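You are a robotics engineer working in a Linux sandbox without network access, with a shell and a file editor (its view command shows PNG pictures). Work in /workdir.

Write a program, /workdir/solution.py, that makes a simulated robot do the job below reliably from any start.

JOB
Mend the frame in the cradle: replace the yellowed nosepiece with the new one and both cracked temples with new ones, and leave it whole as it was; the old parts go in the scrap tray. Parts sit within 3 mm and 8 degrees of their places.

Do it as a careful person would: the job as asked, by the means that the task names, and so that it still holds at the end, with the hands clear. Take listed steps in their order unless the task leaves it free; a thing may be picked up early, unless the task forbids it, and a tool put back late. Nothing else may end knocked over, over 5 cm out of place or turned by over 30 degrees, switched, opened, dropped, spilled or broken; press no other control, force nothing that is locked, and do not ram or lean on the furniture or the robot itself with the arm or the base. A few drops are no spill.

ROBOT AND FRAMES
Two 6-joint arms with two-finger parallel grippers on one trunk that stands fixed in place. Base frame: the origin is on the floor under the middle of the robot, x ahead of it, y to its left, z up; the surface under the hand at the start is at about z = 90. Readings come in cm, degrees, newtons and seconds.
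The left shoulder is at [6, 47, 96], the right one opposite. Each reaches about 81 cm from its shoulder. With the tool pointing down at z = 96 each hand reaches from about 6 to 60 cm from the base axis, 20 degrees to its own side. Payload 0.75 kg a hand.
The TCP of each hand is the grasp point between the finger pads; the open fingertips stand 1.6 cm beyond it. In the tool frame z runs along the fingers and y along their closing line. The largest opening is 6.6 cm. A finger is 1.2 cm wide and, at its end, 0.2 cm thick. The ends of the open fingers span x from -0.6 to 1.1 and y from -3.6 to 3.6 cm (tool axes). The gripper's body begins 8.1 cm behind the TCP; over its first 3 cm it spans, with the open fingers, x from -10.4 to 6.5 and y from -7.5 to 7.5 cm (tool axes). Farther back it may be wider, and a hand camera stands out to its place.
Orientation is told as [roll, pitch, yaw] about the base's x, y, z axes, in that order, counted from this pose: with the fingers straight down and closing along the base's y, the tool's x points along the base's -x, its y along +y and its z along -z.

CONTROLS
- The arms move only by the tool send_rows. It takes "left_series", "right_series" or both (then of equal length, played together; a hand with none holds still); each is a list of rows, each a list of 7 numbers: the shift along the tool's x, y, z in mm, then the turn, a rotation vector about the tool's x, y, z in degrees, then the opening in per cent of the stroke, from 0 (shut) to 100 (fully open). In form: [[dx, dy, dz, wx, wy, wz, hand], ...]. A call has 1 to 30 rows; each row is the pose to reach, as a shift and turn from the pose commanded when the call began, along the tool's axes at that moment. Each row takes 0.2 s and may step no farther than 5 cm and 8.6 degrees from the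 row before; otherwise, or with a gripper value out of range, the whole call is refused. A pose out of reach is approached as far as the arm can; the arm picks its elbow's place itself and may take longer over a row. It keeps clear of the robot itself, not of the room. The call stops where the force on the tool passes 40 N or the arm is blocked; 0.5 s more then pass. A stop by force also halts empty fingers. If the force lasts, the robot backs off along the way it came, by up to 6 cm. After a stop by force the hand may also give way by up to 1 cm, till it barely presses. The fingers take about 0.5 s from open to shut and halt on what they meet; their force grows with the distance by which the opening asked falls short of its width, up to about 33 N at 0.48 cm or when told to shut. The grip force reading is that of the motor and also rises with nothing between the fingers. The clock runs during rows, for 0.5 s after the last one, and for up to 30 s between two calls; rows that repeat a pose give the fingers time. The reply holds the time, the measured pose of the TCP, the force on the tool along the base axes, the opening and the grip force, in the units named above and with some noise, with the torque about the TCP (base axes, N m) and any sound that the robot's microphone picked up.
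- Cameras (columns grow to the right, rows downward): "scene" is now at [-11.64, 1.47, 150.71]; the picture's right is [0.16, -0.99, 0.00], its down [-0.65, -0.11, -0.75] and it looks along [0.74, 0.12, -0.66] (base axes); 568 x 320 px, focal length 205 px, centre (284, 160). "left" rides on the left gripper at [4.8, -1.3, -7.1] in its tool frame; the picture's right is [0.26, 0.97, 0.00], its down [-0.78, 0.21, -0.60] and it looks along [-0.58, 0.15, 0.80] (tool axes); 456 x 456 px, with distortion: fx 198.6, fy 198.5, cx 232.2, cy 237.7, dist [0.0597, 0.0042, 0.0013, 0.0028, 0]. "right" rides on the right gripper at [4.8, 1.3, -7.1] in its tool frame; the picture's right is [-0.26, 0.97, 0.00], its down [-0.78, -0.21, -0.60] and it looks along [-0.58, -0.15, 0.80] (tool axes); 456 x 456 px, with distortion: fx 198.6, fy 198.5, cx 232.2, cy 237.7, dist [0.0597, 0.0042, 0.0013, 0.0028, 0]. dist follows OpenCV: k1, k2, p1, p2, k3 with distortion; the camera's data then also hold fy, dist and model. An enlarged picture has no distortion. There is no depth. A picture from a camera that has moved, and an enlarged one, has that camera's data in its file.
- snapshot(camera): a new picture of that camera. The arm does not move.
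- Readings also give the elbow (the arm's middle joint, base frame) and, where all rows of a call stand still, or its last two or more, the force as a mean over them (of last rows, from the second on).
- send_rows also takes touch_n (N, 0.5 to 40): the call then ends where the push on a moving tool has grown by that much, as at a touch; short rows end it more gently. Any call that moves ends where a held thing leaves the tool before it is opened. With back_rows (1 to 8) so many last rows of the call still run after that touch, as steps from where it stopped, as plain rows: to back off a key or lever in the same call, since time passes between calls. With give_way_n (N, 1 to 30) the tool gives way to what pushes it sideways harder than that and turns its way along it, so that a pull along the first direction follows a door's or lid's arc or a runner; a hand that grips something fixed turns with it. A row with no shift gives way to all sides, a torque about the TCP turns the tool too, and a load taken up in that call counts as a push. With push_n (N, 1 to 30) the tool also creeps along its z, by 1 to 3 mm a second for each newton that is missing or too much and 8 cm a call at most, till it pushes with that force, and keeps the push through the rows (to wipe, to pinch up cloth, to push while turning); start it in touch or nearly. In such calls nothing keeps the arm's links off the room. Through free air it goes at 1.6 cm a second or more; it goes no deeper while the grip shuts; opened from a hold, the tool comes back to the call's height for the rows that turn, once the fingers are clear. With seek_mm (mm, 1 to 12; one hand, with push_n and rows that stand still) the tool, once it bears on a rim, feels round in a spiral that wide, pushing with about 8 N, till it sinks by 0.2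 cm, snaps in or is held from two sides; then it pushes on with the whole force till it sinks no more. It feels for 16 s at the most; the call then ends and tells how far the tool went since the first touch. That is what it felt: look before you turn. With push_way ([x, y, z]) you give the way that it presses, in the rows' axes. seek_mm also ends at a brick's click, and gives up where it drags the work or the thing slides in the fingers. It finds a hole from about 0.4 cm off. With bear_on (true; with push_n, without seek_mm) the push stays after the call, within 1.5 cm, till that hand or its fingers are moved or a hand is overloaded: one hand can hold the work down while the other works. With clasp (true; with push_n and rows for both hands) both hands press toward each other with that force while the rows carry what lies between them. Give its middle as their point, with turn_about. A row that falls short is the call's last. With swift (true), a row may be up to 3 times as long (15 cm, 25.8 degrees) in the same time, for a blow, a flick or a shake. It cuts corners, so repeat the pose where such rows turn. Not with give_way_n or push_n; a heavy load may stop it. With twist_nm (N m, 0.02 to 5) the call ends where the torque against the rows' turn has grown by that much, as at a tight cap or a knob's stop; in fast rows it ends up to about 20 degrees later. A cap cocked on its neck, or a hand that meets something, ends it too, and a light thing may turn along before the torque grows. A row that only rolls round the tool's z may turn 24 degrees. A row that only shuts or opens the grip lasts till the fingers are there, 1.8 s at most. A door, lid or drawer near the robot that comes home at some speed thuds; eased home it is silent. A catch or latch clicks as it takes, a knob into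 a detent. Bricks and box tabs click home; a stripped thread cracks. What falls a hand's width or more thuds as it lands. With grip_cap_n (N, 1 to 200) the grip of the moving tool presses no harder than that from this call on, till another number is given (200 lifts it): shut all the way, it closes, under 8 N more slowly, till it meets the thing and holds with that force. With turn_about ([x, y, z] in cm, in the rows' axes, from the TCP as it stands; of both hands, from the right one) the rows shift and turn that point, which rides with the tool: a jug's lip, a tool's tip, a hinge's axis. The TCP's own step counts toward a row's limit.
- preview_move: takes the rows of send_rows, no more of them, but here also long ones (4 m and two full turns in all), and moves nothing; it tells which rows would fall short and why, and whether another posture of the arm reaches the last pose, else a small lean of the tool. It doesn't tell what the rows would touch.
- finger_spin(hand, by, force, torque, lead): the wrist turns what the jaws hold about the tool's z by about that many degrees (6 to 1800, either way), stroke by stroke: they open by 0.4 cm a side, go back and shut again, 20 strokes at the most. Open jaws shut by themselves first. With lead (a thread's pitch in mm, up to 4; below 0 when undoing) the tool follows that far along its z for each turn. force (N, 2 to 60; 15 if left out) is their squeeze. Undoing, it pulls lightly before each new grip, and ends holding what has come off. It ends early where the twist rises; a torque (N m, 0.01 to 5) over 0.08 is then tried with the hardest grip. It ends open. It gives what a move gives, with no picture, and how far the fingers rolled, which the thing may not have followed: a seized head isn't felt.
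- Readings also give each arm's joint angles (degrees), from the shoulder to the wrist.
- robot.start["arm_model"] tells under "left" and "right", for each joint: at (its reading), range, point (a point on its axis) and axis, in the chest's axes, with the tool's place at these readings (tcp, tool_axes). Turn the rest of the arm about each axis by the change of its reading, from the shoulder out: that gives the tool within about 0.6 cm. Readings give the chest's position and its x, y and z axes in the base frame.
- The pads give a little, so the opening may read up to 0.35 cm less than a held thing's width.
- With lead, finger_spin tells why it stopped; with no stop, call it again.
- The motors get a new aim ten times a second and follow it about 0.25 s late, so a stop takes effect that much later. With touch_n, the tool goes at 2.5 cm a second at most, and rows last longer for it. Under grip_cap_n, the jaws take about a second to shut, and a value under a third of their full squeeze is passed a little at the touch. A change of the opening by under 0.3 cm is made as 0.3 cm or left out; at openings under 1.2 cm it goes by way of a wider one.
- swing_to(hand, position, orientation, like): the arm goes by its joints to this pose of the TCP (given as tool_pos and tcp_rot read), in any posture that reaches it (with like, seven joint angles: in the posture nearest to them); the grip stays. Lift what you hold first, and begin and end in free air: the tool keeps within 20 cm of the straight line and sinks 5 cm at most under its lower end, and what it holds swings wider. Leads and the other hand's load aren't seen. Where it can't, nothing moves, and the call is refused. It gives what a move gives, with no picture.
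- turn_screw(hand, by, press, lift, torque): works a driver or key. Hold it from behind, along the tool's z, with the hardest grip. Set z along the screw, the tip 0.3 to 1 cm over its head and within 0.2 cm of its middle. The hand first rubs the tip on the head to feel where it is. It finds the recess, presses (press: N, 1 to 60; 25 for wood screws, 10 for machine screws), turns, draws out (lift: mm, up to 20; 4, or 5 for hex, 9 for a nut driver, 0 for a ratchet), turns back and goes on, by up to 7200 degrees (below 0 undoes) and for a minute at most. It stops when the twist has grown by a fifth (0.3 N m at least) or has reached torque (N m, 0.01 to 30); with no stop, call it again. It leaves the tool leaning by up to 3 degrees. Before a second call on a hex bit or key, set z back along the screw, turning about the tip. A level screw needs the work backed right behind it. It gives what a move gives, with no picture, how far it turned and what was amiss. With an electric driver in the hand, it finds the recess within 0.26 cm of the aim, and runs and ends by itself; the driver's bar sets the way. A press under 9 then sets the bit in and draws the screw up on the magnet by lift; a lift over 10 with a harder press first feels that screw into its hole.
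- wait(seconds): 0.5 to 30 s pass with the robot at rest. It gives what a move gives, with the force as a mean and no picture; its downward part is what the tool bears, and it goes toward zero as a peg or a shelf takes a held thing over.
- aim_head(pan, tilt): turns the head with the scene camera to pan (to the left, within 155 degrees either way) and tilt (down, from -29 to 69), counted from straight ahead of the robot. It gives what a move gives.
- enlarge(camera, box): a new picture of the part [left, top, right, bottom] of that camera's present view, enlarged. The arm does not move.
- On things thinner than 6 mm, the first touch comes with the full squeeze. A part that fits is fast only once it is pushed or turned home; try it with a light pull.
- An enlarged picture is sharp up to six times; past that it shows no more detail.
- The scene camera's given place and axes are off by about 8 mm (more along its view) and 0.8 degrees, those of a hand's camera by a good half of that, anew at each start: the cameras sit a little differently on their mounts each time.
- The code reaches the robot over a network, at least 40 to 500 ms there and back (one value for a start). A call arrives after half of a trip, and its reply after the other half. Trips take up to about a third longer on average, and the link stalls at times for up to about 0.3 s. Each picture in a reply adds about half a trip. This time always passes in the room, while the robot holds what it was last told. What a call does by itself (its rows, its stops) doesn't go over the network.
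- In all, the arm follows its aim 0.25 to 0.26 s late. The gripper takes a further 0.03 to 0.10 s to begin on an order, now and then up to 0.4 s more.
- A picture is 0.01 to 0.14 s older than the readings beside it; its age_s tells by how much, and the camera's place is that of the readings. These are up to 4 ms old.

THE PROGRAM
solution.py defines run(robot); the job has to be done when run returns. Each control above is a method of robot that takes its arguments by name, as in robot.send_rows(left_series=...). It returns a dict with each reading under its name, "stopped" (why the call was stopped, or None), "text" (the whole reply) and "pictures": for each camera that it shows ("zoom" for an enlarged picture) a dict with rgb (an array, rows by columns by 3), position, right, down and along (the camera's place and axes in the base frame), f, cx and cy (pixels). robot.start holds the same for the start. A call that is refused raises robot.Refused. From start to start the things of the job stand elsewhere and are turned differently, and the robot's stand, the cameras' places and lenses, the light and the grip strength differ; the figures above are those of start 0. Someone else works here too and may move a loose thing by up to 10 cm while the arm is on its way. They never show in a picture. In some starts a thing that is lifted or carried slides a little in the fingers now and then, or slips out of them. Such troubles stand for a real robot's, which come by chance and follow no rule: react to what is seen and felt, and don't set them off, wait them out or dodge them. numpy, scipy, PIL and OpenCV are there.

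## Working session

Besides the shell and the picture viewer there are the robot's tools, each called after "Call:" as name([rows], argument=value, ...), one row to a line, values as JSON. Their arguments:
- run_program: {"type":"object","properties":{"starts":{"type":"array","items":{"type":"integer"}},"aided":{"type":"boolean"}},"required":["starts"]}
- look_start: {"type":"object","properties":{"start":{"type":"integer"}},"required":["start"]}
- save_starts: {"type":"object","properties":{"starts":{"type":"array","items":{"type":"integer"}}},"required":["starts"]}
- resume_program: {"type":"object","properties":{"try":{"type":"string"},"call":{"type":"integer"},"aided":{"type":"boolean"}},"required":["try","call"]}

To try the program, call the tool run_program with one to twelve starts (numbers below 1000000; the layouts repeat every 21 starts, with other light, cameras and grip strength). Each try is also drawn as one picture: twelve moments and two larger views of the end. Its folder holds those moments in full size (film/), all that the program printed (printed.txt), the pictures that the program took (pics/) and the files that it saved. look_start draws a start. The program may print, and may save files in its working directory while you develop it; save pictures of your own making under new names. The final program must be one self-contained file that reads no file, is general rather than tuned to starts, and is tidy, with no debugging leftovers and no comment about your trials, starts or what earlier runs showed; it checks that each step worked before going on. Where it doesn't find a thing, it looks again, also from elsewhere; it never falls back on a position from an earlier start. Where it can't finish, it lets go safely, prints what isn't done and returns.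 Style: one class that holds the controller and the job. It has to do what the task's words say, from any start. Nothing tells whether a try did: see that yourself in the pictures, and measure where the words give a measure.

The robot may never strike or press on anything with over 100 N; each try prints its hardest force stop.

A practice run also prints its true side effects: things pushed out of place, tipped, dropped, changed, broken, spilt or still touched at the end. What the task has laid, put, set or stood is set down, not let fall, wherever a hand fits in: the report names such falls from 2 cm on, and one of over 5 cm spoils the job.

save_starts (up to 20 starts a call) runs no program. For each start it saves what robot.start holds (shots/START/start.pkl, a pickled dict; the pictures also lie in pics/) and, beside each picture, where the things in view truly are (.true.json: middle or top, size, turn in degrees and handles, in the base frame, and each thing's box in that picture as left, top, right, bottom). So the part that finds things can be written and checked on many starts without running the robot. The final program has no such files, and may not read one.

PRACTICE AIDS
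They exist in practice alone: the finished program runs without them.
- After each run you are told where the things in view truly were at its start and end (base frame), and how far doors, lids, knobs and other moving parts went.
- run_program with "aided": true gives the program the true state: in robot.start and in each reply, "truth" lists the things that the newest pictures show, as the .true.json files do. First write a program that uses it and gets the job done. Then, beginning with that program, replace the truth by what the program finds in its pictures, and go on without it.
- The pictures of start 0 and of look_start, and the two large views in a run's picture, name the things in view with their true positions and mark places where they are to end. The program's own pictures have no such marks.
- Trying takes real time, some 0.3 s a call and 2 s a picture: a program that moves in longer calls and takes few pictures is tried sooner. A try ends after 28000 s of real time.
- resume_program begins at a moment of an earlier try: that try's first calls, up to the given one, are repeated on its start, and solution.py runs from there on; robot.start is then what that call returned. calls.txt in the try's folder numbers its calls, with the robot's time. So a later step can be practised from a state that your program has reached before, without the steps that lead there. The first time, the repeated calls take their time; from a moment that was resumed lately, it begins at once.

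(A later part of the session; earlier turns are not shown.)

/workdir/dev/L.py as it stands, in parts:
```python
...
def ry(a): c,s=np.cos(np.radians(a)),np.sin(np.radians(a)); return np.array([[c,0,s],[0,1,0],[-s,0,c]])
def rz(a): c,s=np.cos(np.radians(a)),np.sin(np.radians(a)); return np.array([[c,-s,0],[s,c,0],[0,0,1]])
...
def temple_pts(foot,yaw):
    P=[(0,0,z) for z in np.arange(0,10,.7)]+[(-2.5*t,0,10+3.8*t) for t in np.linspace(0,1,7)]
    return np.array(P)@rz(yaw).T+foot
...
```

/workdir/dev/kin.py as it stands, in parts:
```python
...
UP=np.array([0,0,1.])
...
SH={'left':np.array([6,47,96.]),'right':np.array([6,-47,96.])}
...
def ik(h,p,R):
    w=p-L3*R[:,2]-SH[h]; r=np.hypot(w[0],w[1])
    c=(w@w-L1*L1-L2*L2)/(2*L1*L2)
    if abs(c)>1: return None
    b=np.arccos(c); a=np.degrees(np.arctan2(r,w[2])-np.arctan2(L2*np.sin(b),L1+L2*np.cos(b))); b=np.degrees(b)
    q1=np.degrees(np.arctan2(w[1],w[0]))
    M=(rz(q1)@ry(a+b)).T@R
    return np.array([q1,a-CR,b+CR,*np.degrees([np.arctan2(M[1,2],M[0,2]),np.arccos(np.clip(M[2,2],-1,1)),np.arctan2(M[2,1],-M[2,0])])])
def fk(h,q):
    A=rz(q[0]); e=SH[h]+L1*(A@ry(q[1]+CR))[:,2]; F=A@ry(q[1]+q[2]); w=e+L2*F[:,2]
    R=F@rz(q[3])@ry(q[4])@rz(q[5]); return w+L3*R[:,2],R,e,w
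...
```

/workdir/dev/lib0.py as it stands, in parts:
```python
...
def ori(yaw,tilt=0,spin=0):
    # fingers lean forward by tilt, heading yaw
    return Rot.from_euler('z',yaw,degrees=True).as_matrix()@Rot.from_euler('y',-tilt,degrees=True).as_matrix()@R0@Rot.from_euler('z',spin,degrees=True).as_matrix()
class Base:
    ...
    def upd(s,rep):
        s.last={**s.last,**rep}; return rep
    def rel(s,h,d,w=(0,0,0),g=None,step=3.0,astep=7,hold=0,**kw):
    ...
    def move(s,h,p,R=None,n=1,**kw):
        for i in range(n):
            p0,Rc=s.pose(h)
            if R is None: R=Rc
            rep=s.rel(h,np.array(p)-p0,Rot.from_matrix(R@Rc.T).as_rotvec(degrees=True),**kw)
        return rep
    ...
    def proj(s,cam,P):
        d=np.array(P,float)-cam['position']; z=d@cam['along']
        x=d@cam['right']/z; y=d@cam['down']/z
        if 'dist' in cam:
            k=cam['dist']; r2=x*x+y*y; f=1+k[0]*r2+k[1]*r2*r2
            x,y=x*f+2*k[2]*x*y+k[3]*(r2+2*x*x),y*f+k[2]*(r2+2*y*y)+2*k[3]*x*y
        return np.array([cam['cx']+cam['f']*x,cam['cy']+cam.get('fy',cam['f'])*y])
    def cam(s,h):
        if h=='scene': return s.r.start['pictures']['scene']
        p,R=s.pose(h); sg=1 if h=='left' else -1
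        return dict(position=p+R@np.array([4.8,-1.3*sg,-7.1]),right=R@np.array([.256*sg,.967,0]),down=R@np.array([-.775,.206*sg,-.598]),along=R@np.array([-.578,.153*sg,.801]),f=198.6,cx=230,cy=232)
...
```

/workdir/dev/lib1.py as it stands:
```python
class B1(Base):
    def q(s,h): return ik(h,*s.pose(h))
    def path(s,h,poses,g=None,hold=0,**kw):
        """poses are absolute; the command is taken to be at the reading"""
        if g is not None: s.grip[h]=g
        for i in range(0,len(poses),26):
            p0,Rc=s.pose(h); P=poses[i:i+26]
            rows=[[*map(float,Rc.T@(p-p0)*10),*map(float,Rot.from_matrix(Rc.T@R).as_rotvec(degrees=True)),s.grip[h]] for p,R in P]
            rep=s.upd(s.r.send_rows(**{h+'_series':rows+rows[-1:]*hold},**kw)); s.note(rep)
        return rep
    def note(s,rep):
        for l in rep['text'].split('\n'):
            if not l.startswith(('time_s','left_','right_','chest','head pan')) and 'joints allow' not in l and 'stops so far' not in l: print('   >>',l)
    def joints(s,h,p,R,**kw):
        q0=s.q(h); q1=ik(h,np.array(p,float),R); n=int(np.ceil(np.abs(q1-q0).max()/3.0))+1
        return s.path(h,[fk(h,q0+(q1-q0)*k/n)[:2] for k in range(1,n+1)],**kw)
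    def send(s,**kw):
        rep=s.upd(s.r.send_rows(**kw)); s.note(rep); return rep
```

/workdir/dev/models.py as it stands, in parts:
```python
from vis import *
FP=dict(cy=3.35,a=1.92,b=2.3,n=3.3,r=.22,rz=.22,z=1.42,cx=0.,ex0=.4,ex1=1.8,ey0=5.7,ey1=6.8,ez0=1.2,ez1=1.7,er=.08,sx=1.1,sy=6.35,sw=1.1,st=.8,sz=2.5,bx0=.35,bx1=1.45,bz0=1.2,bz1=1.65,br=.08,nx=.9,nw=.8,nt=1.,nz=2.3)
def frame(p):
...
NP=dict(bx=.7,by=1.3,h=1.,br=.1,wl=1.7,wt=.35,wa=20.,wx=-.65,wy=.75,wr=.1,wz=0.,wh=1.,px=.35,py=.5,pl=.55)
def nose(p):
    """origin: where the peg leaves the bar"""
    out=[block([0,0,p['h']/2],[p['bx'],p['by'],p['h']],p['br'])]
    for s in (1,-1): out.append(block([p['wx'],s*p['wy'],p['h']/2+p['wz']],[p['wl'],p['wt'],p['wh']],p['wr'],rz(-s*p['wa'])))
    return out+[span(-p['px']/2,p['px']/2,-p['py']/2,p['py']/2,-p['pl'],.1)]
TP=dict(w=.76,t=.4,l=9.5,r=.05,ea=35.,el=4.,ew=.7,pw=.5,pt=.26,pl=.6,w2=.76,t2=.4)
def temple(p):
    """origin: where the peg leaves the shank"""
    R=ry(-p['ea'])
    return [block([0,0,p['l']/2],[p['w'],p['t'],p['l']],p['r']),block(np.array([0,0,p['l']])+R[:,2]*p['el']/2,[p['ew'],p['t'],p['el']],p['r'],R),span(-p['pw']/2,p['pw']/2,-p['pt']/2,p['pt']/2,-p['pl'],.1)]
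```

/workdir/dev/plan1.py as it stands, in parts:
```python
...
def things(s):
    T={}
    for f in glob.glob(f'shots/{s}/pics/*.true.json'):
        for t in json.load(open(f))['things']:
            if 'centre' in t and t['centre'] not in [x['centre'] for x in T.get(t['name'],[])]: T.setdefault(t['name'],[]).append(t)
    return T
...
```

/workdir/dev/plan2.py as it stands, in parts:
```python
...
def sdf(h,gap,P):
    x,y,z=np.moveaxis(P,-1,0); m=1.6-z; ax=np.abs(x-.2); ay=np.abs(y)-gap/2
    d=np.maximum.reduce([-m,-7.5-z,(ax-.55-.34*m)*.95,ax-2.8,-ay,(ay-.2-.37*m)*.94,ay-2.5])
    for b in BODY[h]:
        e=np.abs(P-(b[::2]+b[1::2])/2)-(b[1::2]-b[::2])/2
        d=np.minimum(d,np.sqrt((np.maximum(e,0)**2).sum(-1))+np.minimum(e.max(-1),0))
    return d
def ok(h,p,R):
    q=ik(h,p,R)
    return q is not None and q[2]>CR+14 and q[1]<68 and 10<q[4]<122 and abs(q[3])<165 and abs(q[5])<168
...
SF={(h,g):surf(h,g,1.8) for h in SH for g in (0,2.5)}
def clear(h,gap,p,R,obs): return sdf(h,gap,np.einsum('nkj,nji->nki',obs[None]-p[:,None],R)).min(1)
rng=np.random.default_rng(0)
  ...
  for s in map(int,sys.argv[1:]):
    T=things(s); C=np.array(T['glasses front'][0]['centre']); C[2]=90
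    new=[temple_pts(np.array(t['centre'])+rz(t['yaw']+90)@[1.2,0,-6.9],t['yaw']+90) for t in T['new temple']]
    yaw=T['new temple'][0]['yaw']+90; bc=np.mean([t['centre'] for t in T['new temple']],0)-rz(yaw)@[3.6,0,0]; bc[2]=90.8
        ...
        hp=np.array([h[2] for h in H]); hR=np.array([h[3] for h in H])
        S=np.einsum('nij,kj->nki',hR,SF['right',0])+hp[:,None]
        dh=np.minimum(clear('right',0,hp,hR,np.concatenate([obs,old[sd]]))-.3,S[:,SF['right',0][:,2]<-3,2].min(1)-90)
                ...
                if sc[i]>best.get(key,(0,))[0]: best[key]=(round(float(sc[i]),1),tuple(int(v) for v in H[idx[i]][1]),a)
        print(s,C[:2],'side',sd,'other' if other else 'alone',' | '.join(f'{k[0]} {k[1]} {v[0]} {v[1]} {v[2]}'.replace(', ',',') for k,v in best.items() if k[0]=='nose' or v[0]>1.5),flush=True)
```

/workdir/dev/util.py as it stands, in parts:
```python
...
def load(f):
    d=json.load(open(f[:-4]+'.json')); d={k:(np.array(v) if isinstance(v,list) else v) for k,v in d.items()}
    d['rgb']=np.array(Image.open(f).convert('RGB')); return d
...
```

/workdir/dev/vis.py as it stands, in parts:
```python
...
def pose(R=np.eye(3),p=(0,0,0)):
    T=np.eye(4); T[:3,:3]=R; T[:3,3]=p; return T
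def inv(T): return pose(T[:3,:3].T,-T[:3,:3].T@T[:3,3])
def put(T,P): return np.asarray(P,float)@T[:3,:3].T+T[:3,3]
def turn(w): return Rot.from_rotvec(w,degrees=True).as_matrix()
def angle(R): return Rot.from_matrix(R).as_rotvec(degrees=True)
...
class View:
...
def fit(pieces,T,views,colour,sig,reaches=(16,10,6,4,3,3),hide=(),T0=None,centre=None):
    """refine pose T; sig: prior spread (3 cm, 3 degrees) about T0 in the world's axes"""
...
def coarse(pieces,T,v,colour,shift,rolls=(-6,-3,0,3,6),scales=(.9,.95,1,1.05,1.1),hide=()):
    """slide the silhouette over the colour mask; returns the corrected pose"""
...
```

```bash
cd /workdir; cat > dev/plan3.py <<'E'
from plan2 import *
from vis import turn
def grips(sd,C):
    out=[]
    for name,pt,A in (('s7',[0,0,5.1],np.eye(3)),('s9',[0,0,7.],np.eye(3)),('s10',[0,0,8.6],np.eye(3)),('ear',[-1.25,0,11.9],ry(-35))):
        for phi in range(-180,180,15):
            for tilt in (0,15,30,45,60,75,90,105):
                for spin in (0,180):
                    R=A@ori(phi,tilt,spin); out.append(((name,phi,tilt,spin),C+[1.1,6.35*sd,1.9]+pt-.7*R[:,2],R))
    return out
for s in map(int,sys.argv[1:]):
    T=things(s); C=np.array(T['glasses front'][0]['centre']); C[2]=90
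    new=[temple_pts(np.array(t['centre'])+rz(t['yaw']+90)@[1.2,0,-6.9],t['yaw']+90) for t in T['new temple']]
    old={sd:temple_pts(C+[1.1,6.35*sd,1.9],0) for sd in (1,-1)}
    for sd,other,hh,ph in ((-1,False,'left','right'),(-1,True,'left','right'),(-1,False,'right','left'),(-1,True,'right','left')):
        obs=np.concatenate(new+([old[-sd]] if other else []))
        H=[]; tip=[.6,0,3.4]
        for k in range(5000):
            a=(rng.uniform(-40,100)*(1 if hh=='right' else -1),rng.uniform(0,66),rng.uniform(-180,180)); R=ori(*a); p=C+tip-1.6*R[:,2]
            if ok(hh,p,R) and ok(hh,p+[0,0,2.5],R): H.append((a,p,R))
        hp=np.array([h[1] for h in H]); hR=np.array([h[2] for h in H])
        S=np.einsum('nij,kj->nki',hR,SF[hh,0])+hp[:,None]
        dh=np.minimum(clear(hh,0,hp,hR,np.concatenate([obs,old[sd]]))-.3,S[:,SF[hh,0][:,2]<-3,2].min(1)-90)
        idx=[i for i in rng.permutation(len(H)) if dh[i]>min(1.8,dh.max()-.5)][:120]; best={}
        for a,p,R in grips(sd,C):
            if not (ok(ph,p,R) and ok(ph,p+[0,0,2.5],R)): continue
            if (SF[ph,2.5]@R.T+p)[:,2].min()<94.5: continue
            d=min(sdf(ph,2.5,(obs-p)@R).min()-.3,sdf(ph,2.5,(old[sd]-p)@R).min()+1.5)
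            if d<.8: continue
            dd=sdf(ph,2.5,(S[idx][:,::3]-p)@R).min(1); sc=np.minimum(np.minimum(dd*.7,dh[idx]),d); i=sc.argmax()
            key=(a[0][0],'sq' if a[1]%90==0 else 'dg')
            if sc[i]-.001*H[idx[i]][0][1]>best.get(key,(0,))[0]: best[key]=(round(float(sc[i]),1),tuple(int(v) for v in H[idx[i]][0]),a)
        print(s,'other' if other else 'alone',ph[0],' | '.join(f'{k[1]} {v[0]} {v[1]} {v[2]}'.replace(', ',',').replace("'",'') for k,v in best.items()),flush=True)
E
cd dev; ln -s ../shots shots; python3 plan3.py 0 12 8 17 > a.txt & python3 plan3.py 2 6 7 18 > b.txt; wait; cat a.txt b.txt
```

```text
0 alone r dg 2.3 (-95,54,23) (s7,-15,60,0) | sq 2.8 (-94,48,-10) (s7,0,60,0) | sq 2.8 (-68,46,-117) (ear,-180,0,0) | dg 2.7 (-68,46,-117) (ear,-165,0,0)
0 other r dg 2.2 (-12,50,173) (s10,135,30,0) | sq 2.6 (2,56,-30) (s10,-180,0,0) | sq 2.4 (-7,46,178) (ear,-180,30,0) | dg 2.7 (-7,46,178) (ear,150,45,0)
0 alone l dg 1.8 (1,59,3) (s10,-120,75,0) | sq 0.9 (15,61,27) (s9,-90,45,180) | dg 2.2 (2,56,-32) (ear,-120,105,0) | sq 2.2 (-29,49,-118) (ear,-90,15,180)
0 other l dg 1.0 (5,55,33) (s10,-105,45,180) | sq 0.2 (-28,55,-1) (s10,0,60,180) | dg 1.5 (0,56,-138) (ear,-120,30,180) | sq 1.6 (-24,51,176) (ear,-90,15,180)
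12 alone r sq 2.8 (-93,48,1) (s7,0,60,0) | dg 2.6 (-87,48,-20) (s7,15,60,0) | sq 2.8 (-92,43,-61) (ear,-180,0,0) | dg 2.7 (-92,43,-61) (ear,-165,0,0)
12 other r sq 2.4 (-2,58,-30) (s9,-180,0,0) | dg 2.1 (-18,50,-177) (s9,-15,0,0) | sq 2.4 (-2,58,-30) (ear,-180,30,0) | dg 2.7 (-9,54,5) (ear,75,45,0)
12 alone l sq 0.2 (28,58,2) (s9,-90,60,0) | dg 0.5 (28,58,2) (s10,-75,60,0) | dg 1.5 (28,58,2) (ear,-105,90,0) | sq 0.3 (29,51,-99) (ear,-90,75,0)
12 other l dg 0.4 (-10,53,-80) (ear,-60,30,0)
8 alone r dg 2.7 (-94,46,-50) (s9,15,60,0) | sq 2.5 (-98,37,-154) (s7,0,60,0) | dg 2.7 (-94,46,-50) (ear,-15,15,0) | sq 2.8 (-94,46,-50) (ear,0,15,0)
8 other r sq 0.8 (-20,51,-171) (s10,0,45,180) | dg 2.1 (-19,51,179) (s10,15,30,180) | dg 2.7 (-9,53,3) (ear,75,30,0) | sq 2.7 (-9,53,3) (ear,90,30,0)
8 alone l dg 2.3 (-1,57,0) (s10,-135,60,0) | sq 1.7 (0,56,-31) (s10,0,15,180) | sq 2.2 (0,54,-116) (ear,-180,15,0) | dg 2.4 (0,54,6) (ear,-135,105,0)
8 other l dg 1.9 (3,57,-33) (s10,-120,30,0) | sq 1.8 (1,55,-135) (s10,0,15,180) | sq 2.2 (1,55,-135) (ear,-180,15,0) | dg 2.2 (3,53,-122) (ear,-165,15,0)
17 alone r sq 2.7 (-94,50,-102) (s10,0,60,0) | dg 2.7 (-84,34,-115) (s9,30,60,0) | sq 2.8 (-95,47,-123) (ear,0,30,0) | dg 2.7 (-95,47,-123) (ear,15,30,0)
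17 other r dg 2.4 (-5,53,20) (s9,75,45,0) | sq 1.6 (6,55,-2) (s9,90,45,0) | sq 2.7 (-11,50,2) (ear,90,30,0) | dg 2.7 (-11,50,2) (ear,75,30,0)
17 alone l sq 1.7 (26,57,-15) (s10,-180,0,0) | dg 1.9 (15,57,129) (s7,-135,45,0) | sq 1.7 (21,52,-111) (ear,-180,30,0) | dg 2.1 (17,57,-7) (ear,-135,90,0)
17 other l sq 1.5 (19,56,-127) (s10,-180,0,0) | dg 1.9 (18,59,9) (s10,-135,45,180) | sq 1.8 (18,56,-112) (ear,-180,30,0) | dg 2.0 (18,59,9) (ear,-150,75,0)
2 alone r dg 2.7 (-92,32,69) (s9,30,60,0) | dg 2.7 (-79,53,-131) (ear,15,45,0) | sq 2.7 (-47,44,-38) (ear,90,30,0)
2 other r dg 1.6 (-24,58,-5) (s10,45,75,0) | dg 2.4 (-19,53,-3) (ear,60,45,0) | sq 2.6 (-3,46,10) (ear,90,45,0)
2 alone l sq 1.3 (42,59,-5) (s10,-180,15,0) | dg 1.4 (34,57,-118) (s9,-150,30,0) | sq 1.6 (34,57,-118) (ear,-180,30,0) | dg 1.6 (34,57,-118) (ear,-150,90,180)
2 other l sq 1.5 (39,59,-5) (s10,-180,15,0) | dg 1.3 (35,62,2) (s9,150,15,0) | sq 1.2 (42,57,-112) (ear,-180,45,0) | dg 1.5 (39,59,-5) (ear,-150,75,0)
6 alone r dg 2.0 (-93,34,-83) (s10,15,75,0) | dg 2.7 (-93,38,112) (ear,15,60,0)
6 other r dg 0.3 (-25,52,118) (s10,15,75,0) | dg 1.5 (-13,57,-127) (ear,30,45,0)
6 alone l dg 1.2 (41,61,-6) (s10,-135,45,0) | sq 0.9 (41,61,-6) (s9,-180,0,180) | sq 1.0 (41,61,-6) (ear,-90,75,0) | dg 1.4 (41,61,-6) (ear,-135,75,0)
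6 other l dg 0.9 (36,64,-4) (s7,-150,15,180) | sq 0.9 (36,64,-4) (s10,-180,0,0) | sq 0.7 (36,64,-4) (ear,-180,30,0) | dg 0.9 (36,64,-4) (ear,-150,60,0)
7 alone r dg 1.0 (-97,40,98) (s10,15,75,0) | dg 2.7 (-97,40,98) (ear,15,45,0) | sq 1.2 (-97,40,98) (ear,90,30,180)
7 other r dg 0.1 (-22,42,103) (s10,15,75,0) | dg 2.0 (-13,56,-12) (ear,60,30,0) | sq 1.2 (-7,41,-86) (ear,90,30,180)
7 alone l sq 1.4 (37,59,-18) (s10,-180,15,0) | dg 1.5 (37,59,-18) (s10,-150,30,0) | sq 1.5 (37,57,-114) (ear,-180,45,0) | dg 1.5 (37,57,-114) (ear,150,15,0)
7 other l sq 1.2 (30,64,9) (s9,-180,15,0) | dg 1.3 (39,59,-129) (s9,-150,45,0) | sq 1.2 (37,60,-125) (ear,-180,0,0) | dg 1.3 (39,59,-129) (ear,-150,90,180)
18 alone r dg 2.6 (-71,41,-140) (s10,15,75,0) | dg 2.7 (-71,41,-140) (ear,15,45,0) | sq 2.7 (-69,42,-11) (ear,90,30,0)
18 other r dg 1.7 (-31,58,14) (s7,30,60,0) | dg 2.6 (-15,56,-2) (ear,75,30,0) | sq 2.7 (-16,48,3) (ear,90,30,0)
18 alone l dg 1.6 (32,61,-2) (s10,-165,15,0) | sq 1.5 (32,61,-2) (s10,-180,15,0) | sq 1.4 (37,57,-123) (ear,-180,30,0) | dg 1.6 (32,61,-2) (ear,-165,60,0)
18 other l dg 1.4 (27,65,26) (s9,-165,15,0) | sq 1.4 (27,65,26) (s9,-180,15,0) | sq 1.6 (36,56,-114) (ear,-180,45,0) | dg 1.4 (38,61,-5) (ear,-165,60,0)
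```

```bash
cd /workdir; python3 - <<'E'
import re
s=open('dev/models.py').read()
s=s.replace("cy=3.35,a=1.92,b=2.3,n=3.3,r=.22,rz=.22","cy=3.32,a=1.88,b=2.36,n=3.55,r=.235,rz=.23").replace("ex0=.4,ex1=1.8","ex0=.35,ex1=1.6").replace("sx=1.1,sy","sx=1.0,sy")
open('dev/models.py','w').write(s)
E
cat > dev/lib2.py <<'E'
class B2(B1):
    fix={'left':np.eye(4),'right':np.eye(4),'scene':np.eye(4)}
    def T(s,h): p,R=s.pose(h); return pose(R,p)
    def true(s,h): return s.fix[h]@s.T(h)
    def see(s,h,P,margin=14):
        P=put(inv(s.fix[h]),np.reshape(P,(-1,3))); c=s.cam(h); U=np.array([s.proj(c,p) for p in P]); W,H=(568,320) if h=='scene' else (456,456)
        U=np.clip(U,0,(W,H)); m=(U.max(0)+U.min(0))/2; e=(U.max(0)-U.min(0))/2+margin
        w=float(np.clip(max(e[0],e[1]*W/H),W/12,W/2)); wy=w*H/W; m=[np.clip(m[0],w,W-w),np.clip(m[1],wy,H-wy)]
        pic=s.upd(s.r.enlarge(camera=h,box=[int(m[0]-w),int(m[1]-wy),int(m[0]+w),int(m[1]+wy)]))['pictures']['zoom']
        return pic
    def locate(s,h,W,T,colour,hide=(),rough=True,box=None):
        pts=put(T,np.concatenate(W))[::37] if box is None else box
        pic=s.see(h,pts,28 if rough else 10); v=View(pic,s.fix[h])
        U=coarse(W,T,v,colour,v.f*.2) if rough else T
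        U,q,n=fit(W,U,[v],colour,[2,2,2,6,6,6],hide=[put(U@inv(T),P) for P in hide])
        s.fix[h]=T@inv(U)@s.fix[h]; s.pic=pic
        return q,n
    def goto(s,h,T,n=1,**k):
        U=inv(s.fix[h])@T; return s.move(h,U[:3,3],U[:3,:3],n=n,**k)
    def swing(s,h,T,**k):
        U=inv(s.fix[h])@T; return s.joints(h,U[:3,3],U[:3,:3],**k)
    def jrows(s,h,dqs,**kw):
        q=s.q(h); return s.path(h,[fk(h,q+d)[:2] for d in dqs],**kw)
    def torques(s,h):
        q=s.q(h); p,R,e,w=fk(h,q); A=rz(q[0]); Fm=A@ry(q[1]+q[2])
        ax=np.array([UP,A[:,1],A[:,1],Fm[:,2],(Fm@rz(q[3]))[:,1],R[:,2]]); pt=np.array([SH[h],SH[h],e,w,w,w])
        return np.cross(ax,(p-pt)/100)@np.array(s.last[h+'_ft_force'])+ax@np.array(s.last[h+'_ft_torque'])
def campose(h,target,yaw,tilt,d,spin=0,off=(0,0)):
    R=ori(yaw,tilt,spin); sg=1 if h=='left' else -1
    c=np.array([4.8,-1.3*sg,-7.1]); a=np.array([-.18+off[0],.08*sg+off[1],1]); a/=np.linalg.norm(a)
    return pose(R,np.array(target)-R@(c+a*d))
np.set_printoptions(precision=2,suppress=True,linewidth=160)
E
cat > dev/mk.sh <<'E'
cat dev/lib0.py dev/kin.py dev/lib1.py dev/vis.py dev/models.py dev/lib2.py | grep -v '^from kin\|^from vis' > solution.py; cat >> solution.py
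E
bash dev/mk.sh <<'E'
def run(robot):
    b=B2(robot); F=pose(p=[40,19,90]); W=frame(FP); h='left'
    hide=[put(F,P+[.9,0,2.35]) for P in nose(NP)]+[put(F,P+[1.,6.35*s,2.5]) for P in temple(TP)[:2] for s in (1,-1)]
    T=campose(h,[39.5,19,91.5],0,30,17)
    b.swing(h,pose(T[:3,:3],T[:3,3]+[-2,0,8])); b.goto(h,T); print(b.q(h))
    print(b.locate(h,W,F,'blue',hide)); print(b.locate(h,W,F,'blue',hide,False))
    def rec(tag,pic):
        q=b.q(h); s=''
        if pic:
            b.locate(h,W,F,'blue',hide,False); t=b.true(h); qt=ik(h,t[:3,3],t[:3,:3]); s=f'err {t[:3,3]-b.pose(h)[0]} {angle(b.fix[h][:3,:3])} dq {qt-q}'
        print(tag,q-q0,b.torques(h),s)
    q0=b.q(h)
    for j in range(6):
        e=np.eye(6)[j]*(.35 if j<3 else .7)
        for k,d in enumerate([1]*4+[-1]*8+[1]*4):
            b.jrows(h,[e*d]); rec(f'j{j} {d:+d}',k in(3,11))
    for amp in (1,1,1.5,1.5):
      for rep in (1,2):
        b.rel(h,np.random.default_rng(b.n).normal(size=3)*.5); b.n+=1; rec('moved',False)
        A=np.array([.6,.6,.7,1.2,1.2,1.2])*amp; n=24//rep
        b.jrows(h,[A*(1-k/n)*(-1)**k for k in range(n+1) for _ in range(rep)]); rec(f'dither {amp} {rep}',True)
E
```

```text
(no output)
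```

Call:
run_program(starts=[2])

```text
start 2: the program crashed; ended at 114 s after 126 calls; force stops 0; side effects: none; picture: runs/008_start2/film.png
truly, at the start (base frame, cm): glasses front middle [40.0, 19.0, 91.8], turned -90.0 degrees; new temple middle [44.5, 2.5, 97.9], turned -82.0 degrees; new temple middle [45.2, -2.2, 97.9], turned -82.0 degrees; yellowed nosepiece middle [40.2, 19.0, 92.6], turned -90.0 degrees; cracked temple middle [39.9, 25.4, 98.9], turned -90.0 degrees; cracked temple middle [39.9, 12.7, 98.9], turned -90.0 degrees; scrap tray top [39.5, 37.5, 90.4], turned -90.0 degrees; scrap tray middle [39.5, 37.5, 91.7], turned -90.0 degrees; optical screwdriver middle [54.7, 37.4, 90.5], turned -84.0 degrees; black glasses case lid middle [57.0, 56.0, 94.6], turned to -0.0 degrees (shut 0.0, open 105.0); glasses case middle [57.0, 56.0, 91.4], turned -90.0 degrees; nose pad pliers middle [64.7, 28.1, 90.5], turned 80.0 degrees; nose pad pliers arm middle [66.7, 27.4, 90.5], turned to -0.0 degrees (shut 0.0, open 25.0); right bench top drawer middle [41.6, 18.0, 77.3], slid to -0.0 (shut 0.0, open 29.0); frame warmer mode dial middle [73.8, 51.0, 95.8], turned to 0.0 degrees (shut 0.0, open 100.0); spares board middle [41.4, -0.3, 91.7], turned -82.0 degrees
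truly, at the end (base frame, cm): glasses front middle [40.0, 19.0, 91.8], turned -90.0 degrees; new nosepiece middle [47.2, 28.2, 90.6], turned -128.0 degrees; new temple middle [44.5, 2.5, 97.9], turned -82.0 degrees; new temple middle [45.2, -2.2, 97.9], turned -82.0 degrees; yellowed nosepiece middle [40.2, 19.0, 92.6], turned -90.0 degrees; cracked temple middle [39.9, 25.4, 98.9], turned -90.0 degrees; cracked temple middle [39.9, 12.7, 98.9], turned -90.0 degrees; scrap tray top [39.5, 37.5, 90.4], turned -90.0 degrees; spares board middle [41.4, -0.3, 91.7], turned -82.0 degrees; scrap tray middle [39.5, 37.5, 91.7], turned -90.0 degrees; right bench top drawer middle [41.6, 18.0, 77.3], slid to -0.0 (shut 0.0, open 29.0); job tray middle [62.0, 6.0, 92.1], turned 0.0 degrees; optical screwdriver middle [54.7, 37.4, 90.5], turned -84.0 degrees; nose pad pliers middle [64.7, 28.1, 90.5], turned 80.0 degrees; glasses middle [62.0, -2.0, 92.5], turned 0.0 degrees; nose pad pliers arm middle [66.7, 27.4, 90.5], turned to -0.0 degrees (shut 0.0, open 25.0)
truly, parts that move: black glasses case lid turns from 0 (shut) to 105 (open) degrees: -0 at the start, -0 to -0 on the way, -0 at the end; nose pad pliers arm turns from 0 (shut) to 25 (open) degrees: -0 at the start, -0 to -0 on the way, -0 at the end; right bench top drawer slides from 0 (shut) to 290 (open) mm: -0 at the start, -0 to -0 on the way, -0 at the end; frame warmer mode dial turns from 0 (shut) to 100 (open) degrees: 0 at the start, 0 to 0 on the way, 0 at the end; blue round glasses right temple turns from 85 (shut) to 0 (open) degrees: 0 at the start, 0 to 0 on the way, 0 at the end
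0.01  0.14 -2.35] [ 0.21 -0.03  0.65 -0.    0.37  0.03] 
j5 +1 [ 0.39  0.54  0.04  0.09 -0.2  -1.94] [ 0.08 -0.43 -1.22  0.11 -0.46 -0.15] 
j5 +1 [ 0.35  0.51  0.04 -0.02  0.16 -0.95] [ 0.61  0.43  1.76 -0.15  0.91 -0.06] 
j5 +1 [ 0.39  0.58 -0.03  0.03  0.01 -0.6 ] [ 0.11 -0.16  0.01 -0.17  0.18 -0.17] 
moved [ 0.38  0.56 -0.02  0.04  0.29 -0.18] [ 0.37  0.86  2.2  -0.38  0.97 -0.08] 
dither 1 1 [ 0.49  0.68 -0.35 -0.07  0.38  0.33] [ 0.2  -0.07  0.51 -0.08  0.43  0.02] err [-0.98 -0.76  1.1 ] [ 0.29 -0.9  -3.18] dq [-1.97 -1.33 -0.28  0.33  0.72  1.69]
moved [ 0.69  0.71 -0.42 -0.03  0.5   0.49] [-0.65  0.47 -0.68 -0.14 -0.64 -0.1 ] 
dither 1 2 [ 1.09  0.24 -0.18 -0.41  0.34  1.04] [ 0.45 -0.66 -0.64  0.28 -0.05  0.  ] err [-0.95 -0.75  1.11] [ 0.34 -0.83 -3.15] dq [-1.92 -1.27 -0.39  0.25  0.83  1.79]
moved [ 1.08  0.3  -0.17 -0.37  0.33  0.9 ] [ 0.85 -0.18  1.45  0.05  1.17  0.09] 
dither 1 1 [ 0.85  0.65 -0.43 -0.17  0.08  0.91] [-0.14 -0.77 -1.08  0.15 -0.23  0.03] err [-0.98 -0.74  1.09] [ 0.33 -0.84 -3.16] dq [-1.93 -1.32 -0.28  0.28  0.76  1.74]
moved [ 0.85  3.01 -3.72 -0.36  1.04  1.12] [ 0.26  0.56  2.89 -0.53  1.57 -0.07] 
dither 1 2 [ 0.89  3.79 -4.44 -0.7   1.28  1.22] [ 0.    0.78  0.69 -0.15  0.02 -0.05] err [-0.92 -0.77  1.09] [ 0.47 -0.57 -3.16] dq [-1.73 -1.06 -0.64 -0.    0.98  2.16]
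moved [ 0.78  3.69 -4.85 -0.88  2.8   1.43] [-0.04  1.97  1.59 -0.4   0.08 -0.06] 
Traceback (most recent call last):
  File "solution.py", line 316, in run
    b.jrows(h,[A*(1-k/n)*(-1)**k for k in range(n+1) for _ in range(rep)]); rec(f'dither {amp} {rep}',True)
    ~~~~~~~^^^^^^^^^^^^^^^^^^^^^^^^^^^^^^^^^^^^^^^^^^^^^^^^^^^^^^^^^^^^^^^
  File "solution.py", line 286, in jrows
    q=s.q(h); return s.path(h,[fk(h,q+d)[:2] for d in dqs],**kw)
                     ~~~~~~^^^^^^^^^^^^^^^^^^^^^^^^^^^^^^^^^^^^^
  File "solution.py", line 114, in path
    rep=s.upd(s.r.send_rows(**{h+'_series':rows+rows[-1:]*hold},**kw)); s.note(rep)
              ~~~~~~~~~~~~~^^^^^^^^^^^^^^^^^^^^^^^^^^^^^^^^^^^^^^^^^^
Refused: row 2 steps farther than a row can; nothing moved
```

```bash
cd /workdir; head -3 runs/008_start2/printed.txt; python3 - <<'E'
import re,numpy as np
np.set_printoptions(precision=2,suppress=True,linewidth=170)
L=[l for l in open('runs/008_start2/printed.txt') if l.startswith('j')]
for j in range(6):
    A=[[np.array(x.split(),float) for x in re.findall(r'\[([^\]]*)\]',l)] for l in L if l[1]==str(j)]
    print('j',j,'q  ',np.array([a[0][j] for a in A])); print('    tau',np.array([a[1][j] for a in A]))
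    for a in A:
        if len(a)>2: print('      dq',a[4],'err',a[2],a[3])
E
```

```text
[-54.72  -0.75 106.3   28.54  58.96 -66.16]
(np.float64(0.70917225950783), np.int64(317))
(np.float64(0.7664884135472371), np.int64(430))
j 0 q   [ 0.54  0.8   1.11  1.46  1.48  1.44  1.1   0.7   0.3   0.14 -0.57 -0.65 -0.67 -0.65 -0.34  0.17]
    tau [-0.24  0.33 -0.2   0.03  0.09  0.5   0.64  0.67  0.44  0.24  0.57  0.26 -0.09 -0.2  -0.21 -0.37]
      dq [-1.94 -1.25 -0.42  0.19  0.88  1.87] err [-0.97 -0.78  1.1 ] [ 0.4  -0.77 -3.19]
      dq [-2.12 -1.43 -0.02  0.6   0.53  1.32] err [-1.05 -0.74  1.06] [ 0.21 -1.1  -3.17]
j 1 q   [ 0.38  0.85  1.3   1.32  1.36  1.35  1.36  1.36  0.88  0.54  0.11  0.05  0.01  0.02 -0.04  0.03]
    tau [-0.78 -0.19 -0.14 -1.08  0.11  0.19  0.6   0.42  0.75  1.07  0.95  1.34  0.51 -0.48 -0.2  -1.17]
      dq [-2.1  -1.51  0.11  0.56  0.44  1.35] err [-1.05 -0.75  1.05] [ 0.17 -1.07 -3.22]
      dq [-2.03 -1.35 -0.2   0.48  0.74  1.52] err [-1.   -0.73  1.08] [ 0.35 -0.99 -3.12]
j 2 q   [ 0.11  0.54  1.07  1.31  1.36  1.27  1.06  0.72  0.39 -0.03 -0.38 -0.73 -0.74 -0.72 -0.64 -0.08]
    tau [-0.22 -1.61 -1.83 -1.36 -0.27  1.79  2.72  1.84  2.8   2.34  2.65  2.75  0.03 -1.32 -1.35 -1.72]
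      dq [-2.18 -1.57  0.17  0.65  0.43  1.23] err [-1.07 -0.74  1.05] [ 0.16 -1.14 -3.22]
      dq [-1.97 -1.23 -0.43  0.33  0.89  1.72] err [-0.98 -0.76  1.11] [ 0.4  -0.87 -3.12]
j 3 q   [ 0.61  1.11  2.2   2.51  2.49  1.88  0.86 -0.09 -0.86 -0.98 -1.65 -2.51 -2.24 -1.2  -1.05 -0.27]
    tau [ 0.01  0.18  0.36 -0.1   0.31  0.16  0.15 -0.05 -0.01  0.16  0.13  0.27  0.05 -0.14 -0.48 -0.25]
      dq [-2.05 -1.29 -0.26  0.32  0.81  1.7 ] err [-1.03 -0.78  1.07] [ 0.44 -0.83 -3.16]
      dq [-2.04 -1.49 -0.03  0.58  0.55  1.35] err [-1.01 -0.7   1.1 ] [ 0.15 -1.13 -3.15]
j 4 q   [ 0.43  1.07  1.78  2.78  2.61  1.75  1.15  0.34 -0.37 -1.   -1.58 -2.43 -2.14 -1.62 -0.84  0.  ]
    tau [ 0.25  0.4   0.45  0.28  0.53  0.25  0.83  0.5   0.39  0.51  0.5   0.98  0.63  0.11 -0.08  0.27]
      dq [-2.08 -1.42 -0.14  0.46  0.61  1.5 ] err [-1.   -0.77  1.09] [ 0.19 -0.95 -3.22]
      dq [-2.06 -1.23 -0.39  0.45  0.97  1.52] err [-1.02 -0.77  1.11] [ 0.47 -0.96 -3.03]
j 5 q   [ 0.32  0.84  1.51  2.64  2.42  1.7   0.78  0.48 -0.03 -0.65 -1.91 -2.38 -2.35 -1.94 -0.95 -0.6 ]
    tau [-0.06 -0.08 -0.11 -0.09  0.15  0.06  0.12  0.07  0.15  0.14  0.06  0.14  0.03 -0.15 -0.06 -0.17]
      dq [-2.05 -1.38 -0.14  0.45  0.68  1.51] err [-1.02 -0.75  1.07] [ 0.3  -0.97 -3.15]
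      dq [-2.14 -1.22 -0.35  0.54  0.95  1.37] err [-1.02 -0.78  1.08] [ 0.45 -0.96 -3.02]
```

```bash
cd /workdir; bash dev/mk.sh <<'E'
def run(robot):
    b=B2(robot); h='left'; rng=np.random.default_rng(1)
    for base in (pose(ori(0,50),[38,22,110]),pose(ori(0,55),[40,-3,104])):
      b.swing(h,pose(base[:3,:3],base[:3,3]+[-2,0,5])); b.goto(h,base); print(b.q(h))
      peg=base[:3,:3].T@[0,0,-6]
      for mode in ('plain','d8','d14','d14s','d24'):
        E=[]
        for t in range(4):
            T=base@pose(turn(rng.normal(size=3)*.5),rng.normal(size=3)*.3); qt=ik(h,T[:3,3],T[:3,:3]); e=[]
            for it in range(6):
                dq=qt-b.q(h); A=np.array([.55,.6,.55,1.,1.,1.])
                if mode=='plain': rows=[dq]
                elif mode=='d14s': n=7; rows=[dq+.8*A*(1-k/n)*(-1)**k for k in range(n+1) for _ in (0,1)]
                else: n=int(mode[1:]); rows=[dq+A*(1-k/n)*(-1)**k for k in range(n+1)]
                b.jrows(h,rows); e.append(10*np.linalg.norm(put(b.T(h),peg)-put(T,peg)))
            E.append(e)
        print(mode,np.mean(E,0),np.max(E,0))
E
```

```text
(no output)
```

Call:
run_program(starts=[2])

```text
start 2: the program ran to its end; ended at 792 s after 244 calls; force stops 0; side effects: none; picture: runs/009_start2/film.png
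truly, at the start (base frame, cm): glasses front middle [40.0, 19.0, 91.8], turned -90.0 degrees; new temple middle [44.5, 2.5, 97.9], turned -82.0 degrees; new temple middle [45.2, -2.2, 97.9], turned -82.0 degrees; yellowed nosepiece middle [40.2, 19.0, 92.6], turned -90.0 degrees; cracked temple middle [39.9, 25.4, 98.9], turned -90.0 degrees; cracked temple middle [39.9, 12.7, 98.9], turned -90.0 degrees; scrap tray top [39.5, 37.5, 90.4], turned -90.0 degrees; scrap tray middle [39.5, 37.5, 91.7], turned -90.0 degrees; optical screwdriver middle [54.7, 37.4, 90.5], turned -84.0 degrees; black glasses case lid middle [57.0, 56.0, 94.6], turned to -0.0 degrees (shut 0.0, open 105.0); glasses case middle [57.0, 56.0, 91.4], turned -90.0 degrees; nose pad pliers middle [64.7, 28.1, 90.5], turned 80.0 degrees; nose pad pliers arm middle [66.7, 27.4, 90.5], turned to -0.0 degrees (shut 0.0, open 25.0); right bench top drawer middle [41.6, 18.0, 77.3], slid to -0.0 (shut 0.0, open 29.0); frame warmer mode dial middle [73.8, 51.0, 95.8], turned to 0.0 degrees (shut 0.0, open 100.0); spares board middle [41.4, -0.3, 91.7], turned -82.0 degrees
truly, at the end (base frame, cm): glasses front middle [40.0, 19.0, 91.8], turned -90.0 degrees; yellowed nosepiece middle [40.2, 19.0, 92.6], turned -90.0 degrees; cracked temple middle [39.9, 25.4, 98.9], turned -90.0 degrees; cracked temple middle [39.9, 12.7, 98.9], turned -90.0 degrees; scrap tray top [39.5, 37.5, 90.4], turned -90.0 degrees; spares board middle [41.4, -0.3, 91.7], turned -82.0 degrees; job tray middle [62.0, 6.0, 92.1], turned 0.0 degrees; blue round glasses right temple middle [68.6, 5.5, 92.9], turned to 0.0 degrees (shut 85.0, open 0.0); right bench top drawer middle [41.6, 18.0, 77.3], slid to -0.0 (shut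 0.0, open 29.0); scrap tray middle [39.5, 37.5, 91.7], turned -90.0 degrees; nose pad pliers middle [64.7, 28.1, 90.5], turned 80.0 degrees; nose pad pliers arm middle [66.7, 27.4, 90.5], turned to -0.0 degrees (shut 0.0, open 25.0)
truly, parts that move: black glasses case lid turns from 0 (shut) to 105 (open) degrees: -0 at the start, -0 to -0 on the way, -0 at the end; nose pad pliers arm turns from 0 (shut) to 25 (open) degrees: -0 at the start, -0 to -0 on the way, -0 at the end; right bench top drawer slides from 0 (shut) to 290 (open) mm: -0 at the start, -0 to -0 on the way, -0 at the end; frame warmer mode dial turns from 0 (shut) to 100 (open) degrees: 0 at the start, 0 to 0 on the way, 0 at the end; blue round glasses right temple turns from 85 (shut) to 0 (open) degrees: 0 at the start, 0 to 0 on the way, 0 at the end
[-56.63 -11.59 108.03  48.    59.68 -72.89]
plain [2.96 3.12 1.98 2.12 1.23 1.6 ] [5.42 5.18 3.34 3.57 1.81 3.05]
d8 [1.75 2.13 1.71 1.35 1.76 1.07] [2.55 3.29 2.41 2.05 2.54 1.62]
d14 [2.6  1.67 1.29 1.54 1.54 1.11] [3.51 2.2  1.77 2.31 2.92 1.82]
d14s [1.73 1.63 1.75 1.52 0.95 1.14] [2.5  2.37 2.33 2.21 1.26 1.83]
d24 [1.41 1.48 1.42 1.5  1.32 0.55] [2.11 2.3  1.62 2.15 1.68 0.88]
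[-71.05  38.14  51.66  53.82  74.47 -79.24]
plain [7.68 2.27 1.49 2.26 4.17 3.61] [15.97  4.91  3.    3.33  8.64  7.01]
d8 [4.79 1.58 1.99 3.14 1.34 1.88] [6.16 3.3  2.68 6.55 1.94 3.38]
d14 [4.46 2.61 3.2  1.49 1.48 1.86] [7.49 4.18 4.88 2.13 1.7  2.23]
d14s [3.3  2.26 1.59 2.72 2.33 2.64] [5.49 2.79 3.67 5.56 3.76 3.27]
d24 [2.5  2.01 1.32 1.48 2.39 1.59] [4.74 3.66 1.94 2.63 4.38 2.82]
```

```bash
cd /workdir; bash dev/mk.sh <<'E'
def run(robot):
    b=B2(robot); h='left'; rng=np.random.default_rng(1); log={}
    base=pose(ori(0,50),[38,22,112])
    b.swing(h,pose(base[:3,:3],base[:3,3]+[-2,0,5])); b.goto(h,base)
    def rec(k): log.setdefault(k,[]).append(np.r_[b.q(h),b.torques(h),b.pose(h)[0],b.last['time_s']])
    for i in range(12): b.send(left_series=[[0,0,0,0,0,0,100]]); rec('zero')
    for i in range(12): b.upd(robot.wait(seconds=1)); rec('wait')
    for i in range(12): b.send(left_series=[[0,0,0,0,0,0,100]]*6); rec('zero6')
    for n in (1,8):
        b.rel(h,[0,0,3]); b.rel(h,[0,0,-1.5])
        for i in range(14): b.rel(h,[0,0,-.2],step=.2/n+1e-6); rec(f'down{n}')
    b.rel(h,[0,0,3]); b.rel(h,[0,0,-1.5])
    for i in range(14): b.rel(h,[0,0,-.05]); rec('tiny')
    for i in range(40): b.jrows(h,[np.array([0,0,0,0,.1,0])]); rec('q5')
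    for i in range(40): b.jrows(h,[np.array([.05,0,0,0,0,0])]); rec('q1')
    pickle.dump(log,open('log.pkl','wb'))
E
```

```text
(no output)
```

Call:
run_program(starts=[2])

```text
start 2: the program ran to its end; ended at 179 s after 166 calls; force stops 0; side effects: none; picture: runs/010_start2/film.png
truly, at the start (base frame, cm): glasses front middle [40.0, 19.0, 91.8], turned -90.0 degrees; new temple middle [44.5, 2.5, 97.9], turned -82.0 degrees; new temple middle [45.2, -2.2, 97.9], turned -82.0 degrees; yellowed nosepiece middle [40.2, 19.0, 92.6], turned -90.0 degrees; cracked temple middle [39.9, 25.4, 98.9], turned -90.0 degrees; cracked temple middle [39.9, 12.7, 98.9], turned -90.0 degrees; scrap tray top [39.5, 37.5, 90.4], turned -90.0 degrees; scrap tray middle [39.5, 37.5, 91.7], turned -90.0 degrees; optical screwdriver middle [54.7, 37.4, 90.5], turned -84.0 degrees; black glasses case lid middle [57.0, 56.0, 94.6], turned to -0.0 degrees (shut 0.0, open 105.0); glasses case middle [57.0, 56.0, 91.4], turned -90.0 degrees; nose pad pliers middle [64.7, 28.1, 90.5], turned 80.0 degrees; nose pad pliers arm middle [66.7, 27.4, 90.5], turned to -0.0 degrees (shut 0.0, open 25.0); right bench top drawer middle [41.6, 18.0, 77.3], slid to -0.0 (shut 0.0, open 29.0); frame warmer mode dial middle [73.8, 51.0, 95.8], turned to 0.0 degrees (shut 0.0, open 100.0); spares board middle [41.4, -0.3, 91.7], turned -82.0 degrees
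truly, at the end (base frame, cm): glasses front middle [40.0, 19.0, 91.8], turned -90.0 degrees; new temple middle [44.5, 2.5, 97.9], turned -82.0 degrees; new temple middle [45.2, -2.2, 97.9], turned -82.0 degrees; yellowed nosepiece middle [40.2, 19.0, 92.6], turned -90.0 degrees; cracked temple middle [39.9, 25.4, 98.9], turned -90.0 degrees; cracked temple middle [39.9, 12.7, 98.9], turned -90.0 degrees; scrap tray top [39.5, 37.5, 90.4], turned -90.0 degrees; scrap tray middle [39.5, 37.5, 91.7], turned -90.0 degrees; optical screwdriver middle [54.7, 37.4, 90.5], turned -84.0 degrees; spares board middle [41.4, -0.3, 91.7], turned -82.0 degrees; right bench top drawer middle [41.6, 18.0, 77.3], slid to -0.0 (shut 0.0, open 29.0); nose pad pliers middle [64.7, 28.1, 90.5], turned 80.0 degrees; nose pad pliers arm middle [66.7, 27.4, 90.5], turned to -0.0 degrees (shut 0.0, open 25.0); job tray middle [62.0, 6.0, 92.1], turned 0.0 degrees; glasses middle [62.0, -2.0, 92.5], turned 0.0 degrees; blue round glasses right temple middle [68.6, 5.5, 92.9], turned to 0.0 degrees (shut 85.0, open 0.0)
truly, parts that move: black glasses case lid turns from 0 (shut) to 105 (open) degrees: -0 at the start, -0 to -0 on the way, -0 at the end; nose pad pliers arm turns from 0 (shut) to 25 (open) degrees: -0 at the start, -0 to -0 on the way, -0 at the end; right bench top drawer slides from 0 (shut) to 290 (open) mm: -0 at the start, -0 to -0 on the way, -0 at the end; frame warmer mode dial turns from 0 (shut) to 100 (open) degrees: 0 at the start, 0 to 0 on the way, 0 at the end; blue round glasses right temple turns from 85 (shut) to 0 (open) degrees: 0 at the start, 0 to 0 on the way, 0 at the end
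```

```bash
cd /workdir; python3 - <<'E'
import pickle,numpy as np,glob
np.set_printoptions(precision=2,suppress=True,linewidth=250)
L=pickle.load(open(sorted(glob.glob('runs/*/log.pkl'))[-1],'rb'))
for k,v in L.items():
    v=np.array(v); d=v-v[0]
    print(k,'range q',np.ptp(v[:,:6],axis=0),'tau sd',v[:,6:12].std(0))
    if k.startswith(('down','tiny','zero')):
        for i,n in enumerate('xyz'): print('   ',n,(d[:,12+i]*10).round(1))
    if k=='q5': print(d[:,4]); print(d[:,3])
    if k=='q1': print(d[:,0]); print(d[:,4])
E
```

```text
zero range q [0.1  0.13 0.29 0.2  0.22 0.21] tau sd [0.11 0.3  0.31 0.1  0.1  0.01]
    x [ 0.  -0.2 -0.2 -0.1 -0.1  0.   0.   0.   0.1  0.1  0.2  0.2]
    y [ 0.  -0.2 -0.1 -0.1  0.   0.3  0.4  0.4  0.5  0.5  0.3  0.4]
    z [ 0.   0.1 -0.1 -0.3 -0.4 -0.9 -1.  -1.2 -1.3 -1.4 -1.4 -1.6]
wait range q [0.08 0.12 0.22 0.14 0.15 0.18] tau sd [0.26 0.24 0.23 0.09 0.08 0.02]
zero6 range q [0.12 0.13 0.08 0.14 0.1  0.12] tau sd [0.19 0.24 0.27 0.1  0.09 0.02]
    x [0.  0.1 0.1 0.1 0.2 0.2 0.2 0.3 0.3 0.3 0.3 0.6]
    y [0.  0.  0.1 0.1 0.1 0.1 0.1 0.2 0.2 0.2 0.2 0.1]
    z [ 0.  -0.1 -0.2 -0.2 -0.3 -0.3 -0.4 -0.4 -0.5 -0.5 -0.5 -0.7]
down1 range q [0.09 0.09 5.   1.98 3.52 4.22] tau sd [0.19 0.2  0.25 0.08 0.15 0.02]
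    x [ 0.   0.  -0.1 -0.2  0.2 -0.1  0.  -0.3 -0.3 -0.6 -0.6 -0.5 -0.6 -0.6]
    y [0.  0.1 0.  0.1 0.2 0.1 0.2 0.3 0.4 0.5 0.7 0.8 0.8 1. ]
    z [  0.   -1.6  -5.   -6.7  -8.5 -10.8 -12.7 -13.8 -16.  -18.  -20.7 -22.4 -24.5 -25.7]
down8 range q [0.13 0.41 4.32 2.06 3.49 4.17] tau sd [0.15 0.21 0.18 0.08 0.13 0.02]
    x [ 0.   0.  -0.3 -0.1  0.2  0.1  0.   0.2  0.   0.2  0.4  0.6  0.3  0.2]
    y [ 0.  -0.6 -0.5 -0.3 -0.4 -0.4 -0.7 -0.4 -0.4 -0.7 -0.5 -0.8 -0.8 -0.6]
    z [  0.   -0.5  -2.8  -4.7  -6.5  -8.6  -9.5 -12.6 -13.7 -15.8 -18.  -19.7 -21.7 -23.7]
tiny range q [0.1  0.13 1.4  0.66 0.81 1.37] tau sd [0.28 0.19 0.22 0.07 0.12 0.02]
    x [ 0.  -0.1 -0.2  0.   0.   0.1  0.   0.  -0.1 -0.1 -0.1 -0.2 -0.3 -0.4]
    y [ 0.   0.9  1.   0.4  0.4 -0.1 -0.2 -0.2  0.2  0.2  0.3  0.8  0.8  1. ]
    z [ 0.  -2.  -2.1 -2.  -2.2 -2.3 -3.8 -4.  -4.6 -4.7 -4.8 -5.9 -6.1 -7.4]
q5 range q [0.18 0.31 0.31 0.53 4.08 0.65] tau sd [0.34 0.33 0.95 0.26 0.47 0.05]
[0.   0.05 0.03 0.02 0.36 0.43 0.43 0.4  0.51 0.39 0.98 0.85 0.97 0.96 1.14 1.38 1.36 1.31 1.69 1.57 1.9  2.12 2.12 2.38 2.38 2.39 2.5  2.5  2.59 2.5  3.56 3.33 3.14 3.33 3.33 3.31 4.04 4.06 4.08 4.08]
[ 0.   -0.13 -0.11 -0.1   0.07  0.32  0.33  0.35  0.4   0.24  0.35  0.33  0.24  0.25  0.21  0.19  0.2   0.21  0.19  0.16  0.04  0.36  0.38  0.19  0.19  0.19  0.13  0.13  0.16  0.13  0.09  0.14  0.06  0.25  0.25  0.24  0.27  0.27  0.27  0.27]
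q1 range q [1.65 0.14 0.28 0.36 0.41 0.45] tau sd [0.3  0.25 0.53 0.15 0.28 0.05]
[ 0.    0.03 -0.01 -0.01 -0.    0.06  0.01  0.02  0.02  0.05  0.11  0.13  0.16  0.17  0.28  0.55  0.6   0.77  0.77  0.79  0.8   0.8   0.83  0.83  0.8   0.81  0.98  1.03  1.04  1.05  1.12  1.15  1.27  1.34  1.48  1.61  1.61  1.63  1.64  1.64]
[ 0.   -0.12 -0.01 -0.01 -0.1  -0.24  0.   -0.02 -0.02 -0.04 -0.09 -0.1  -0.12 -0.14  0.03 -0.05 -0.17 -0.32 -0.33  0.05  0.03  0.03 -0.09 -0.1   0.02  0.01 -0.21 -0.34 -0.36 -0.09 -0.02 -0.04 -0.05 -0.05 -0.14 -0.18 -0.18 -0.15 -0.17 -0.17]
```

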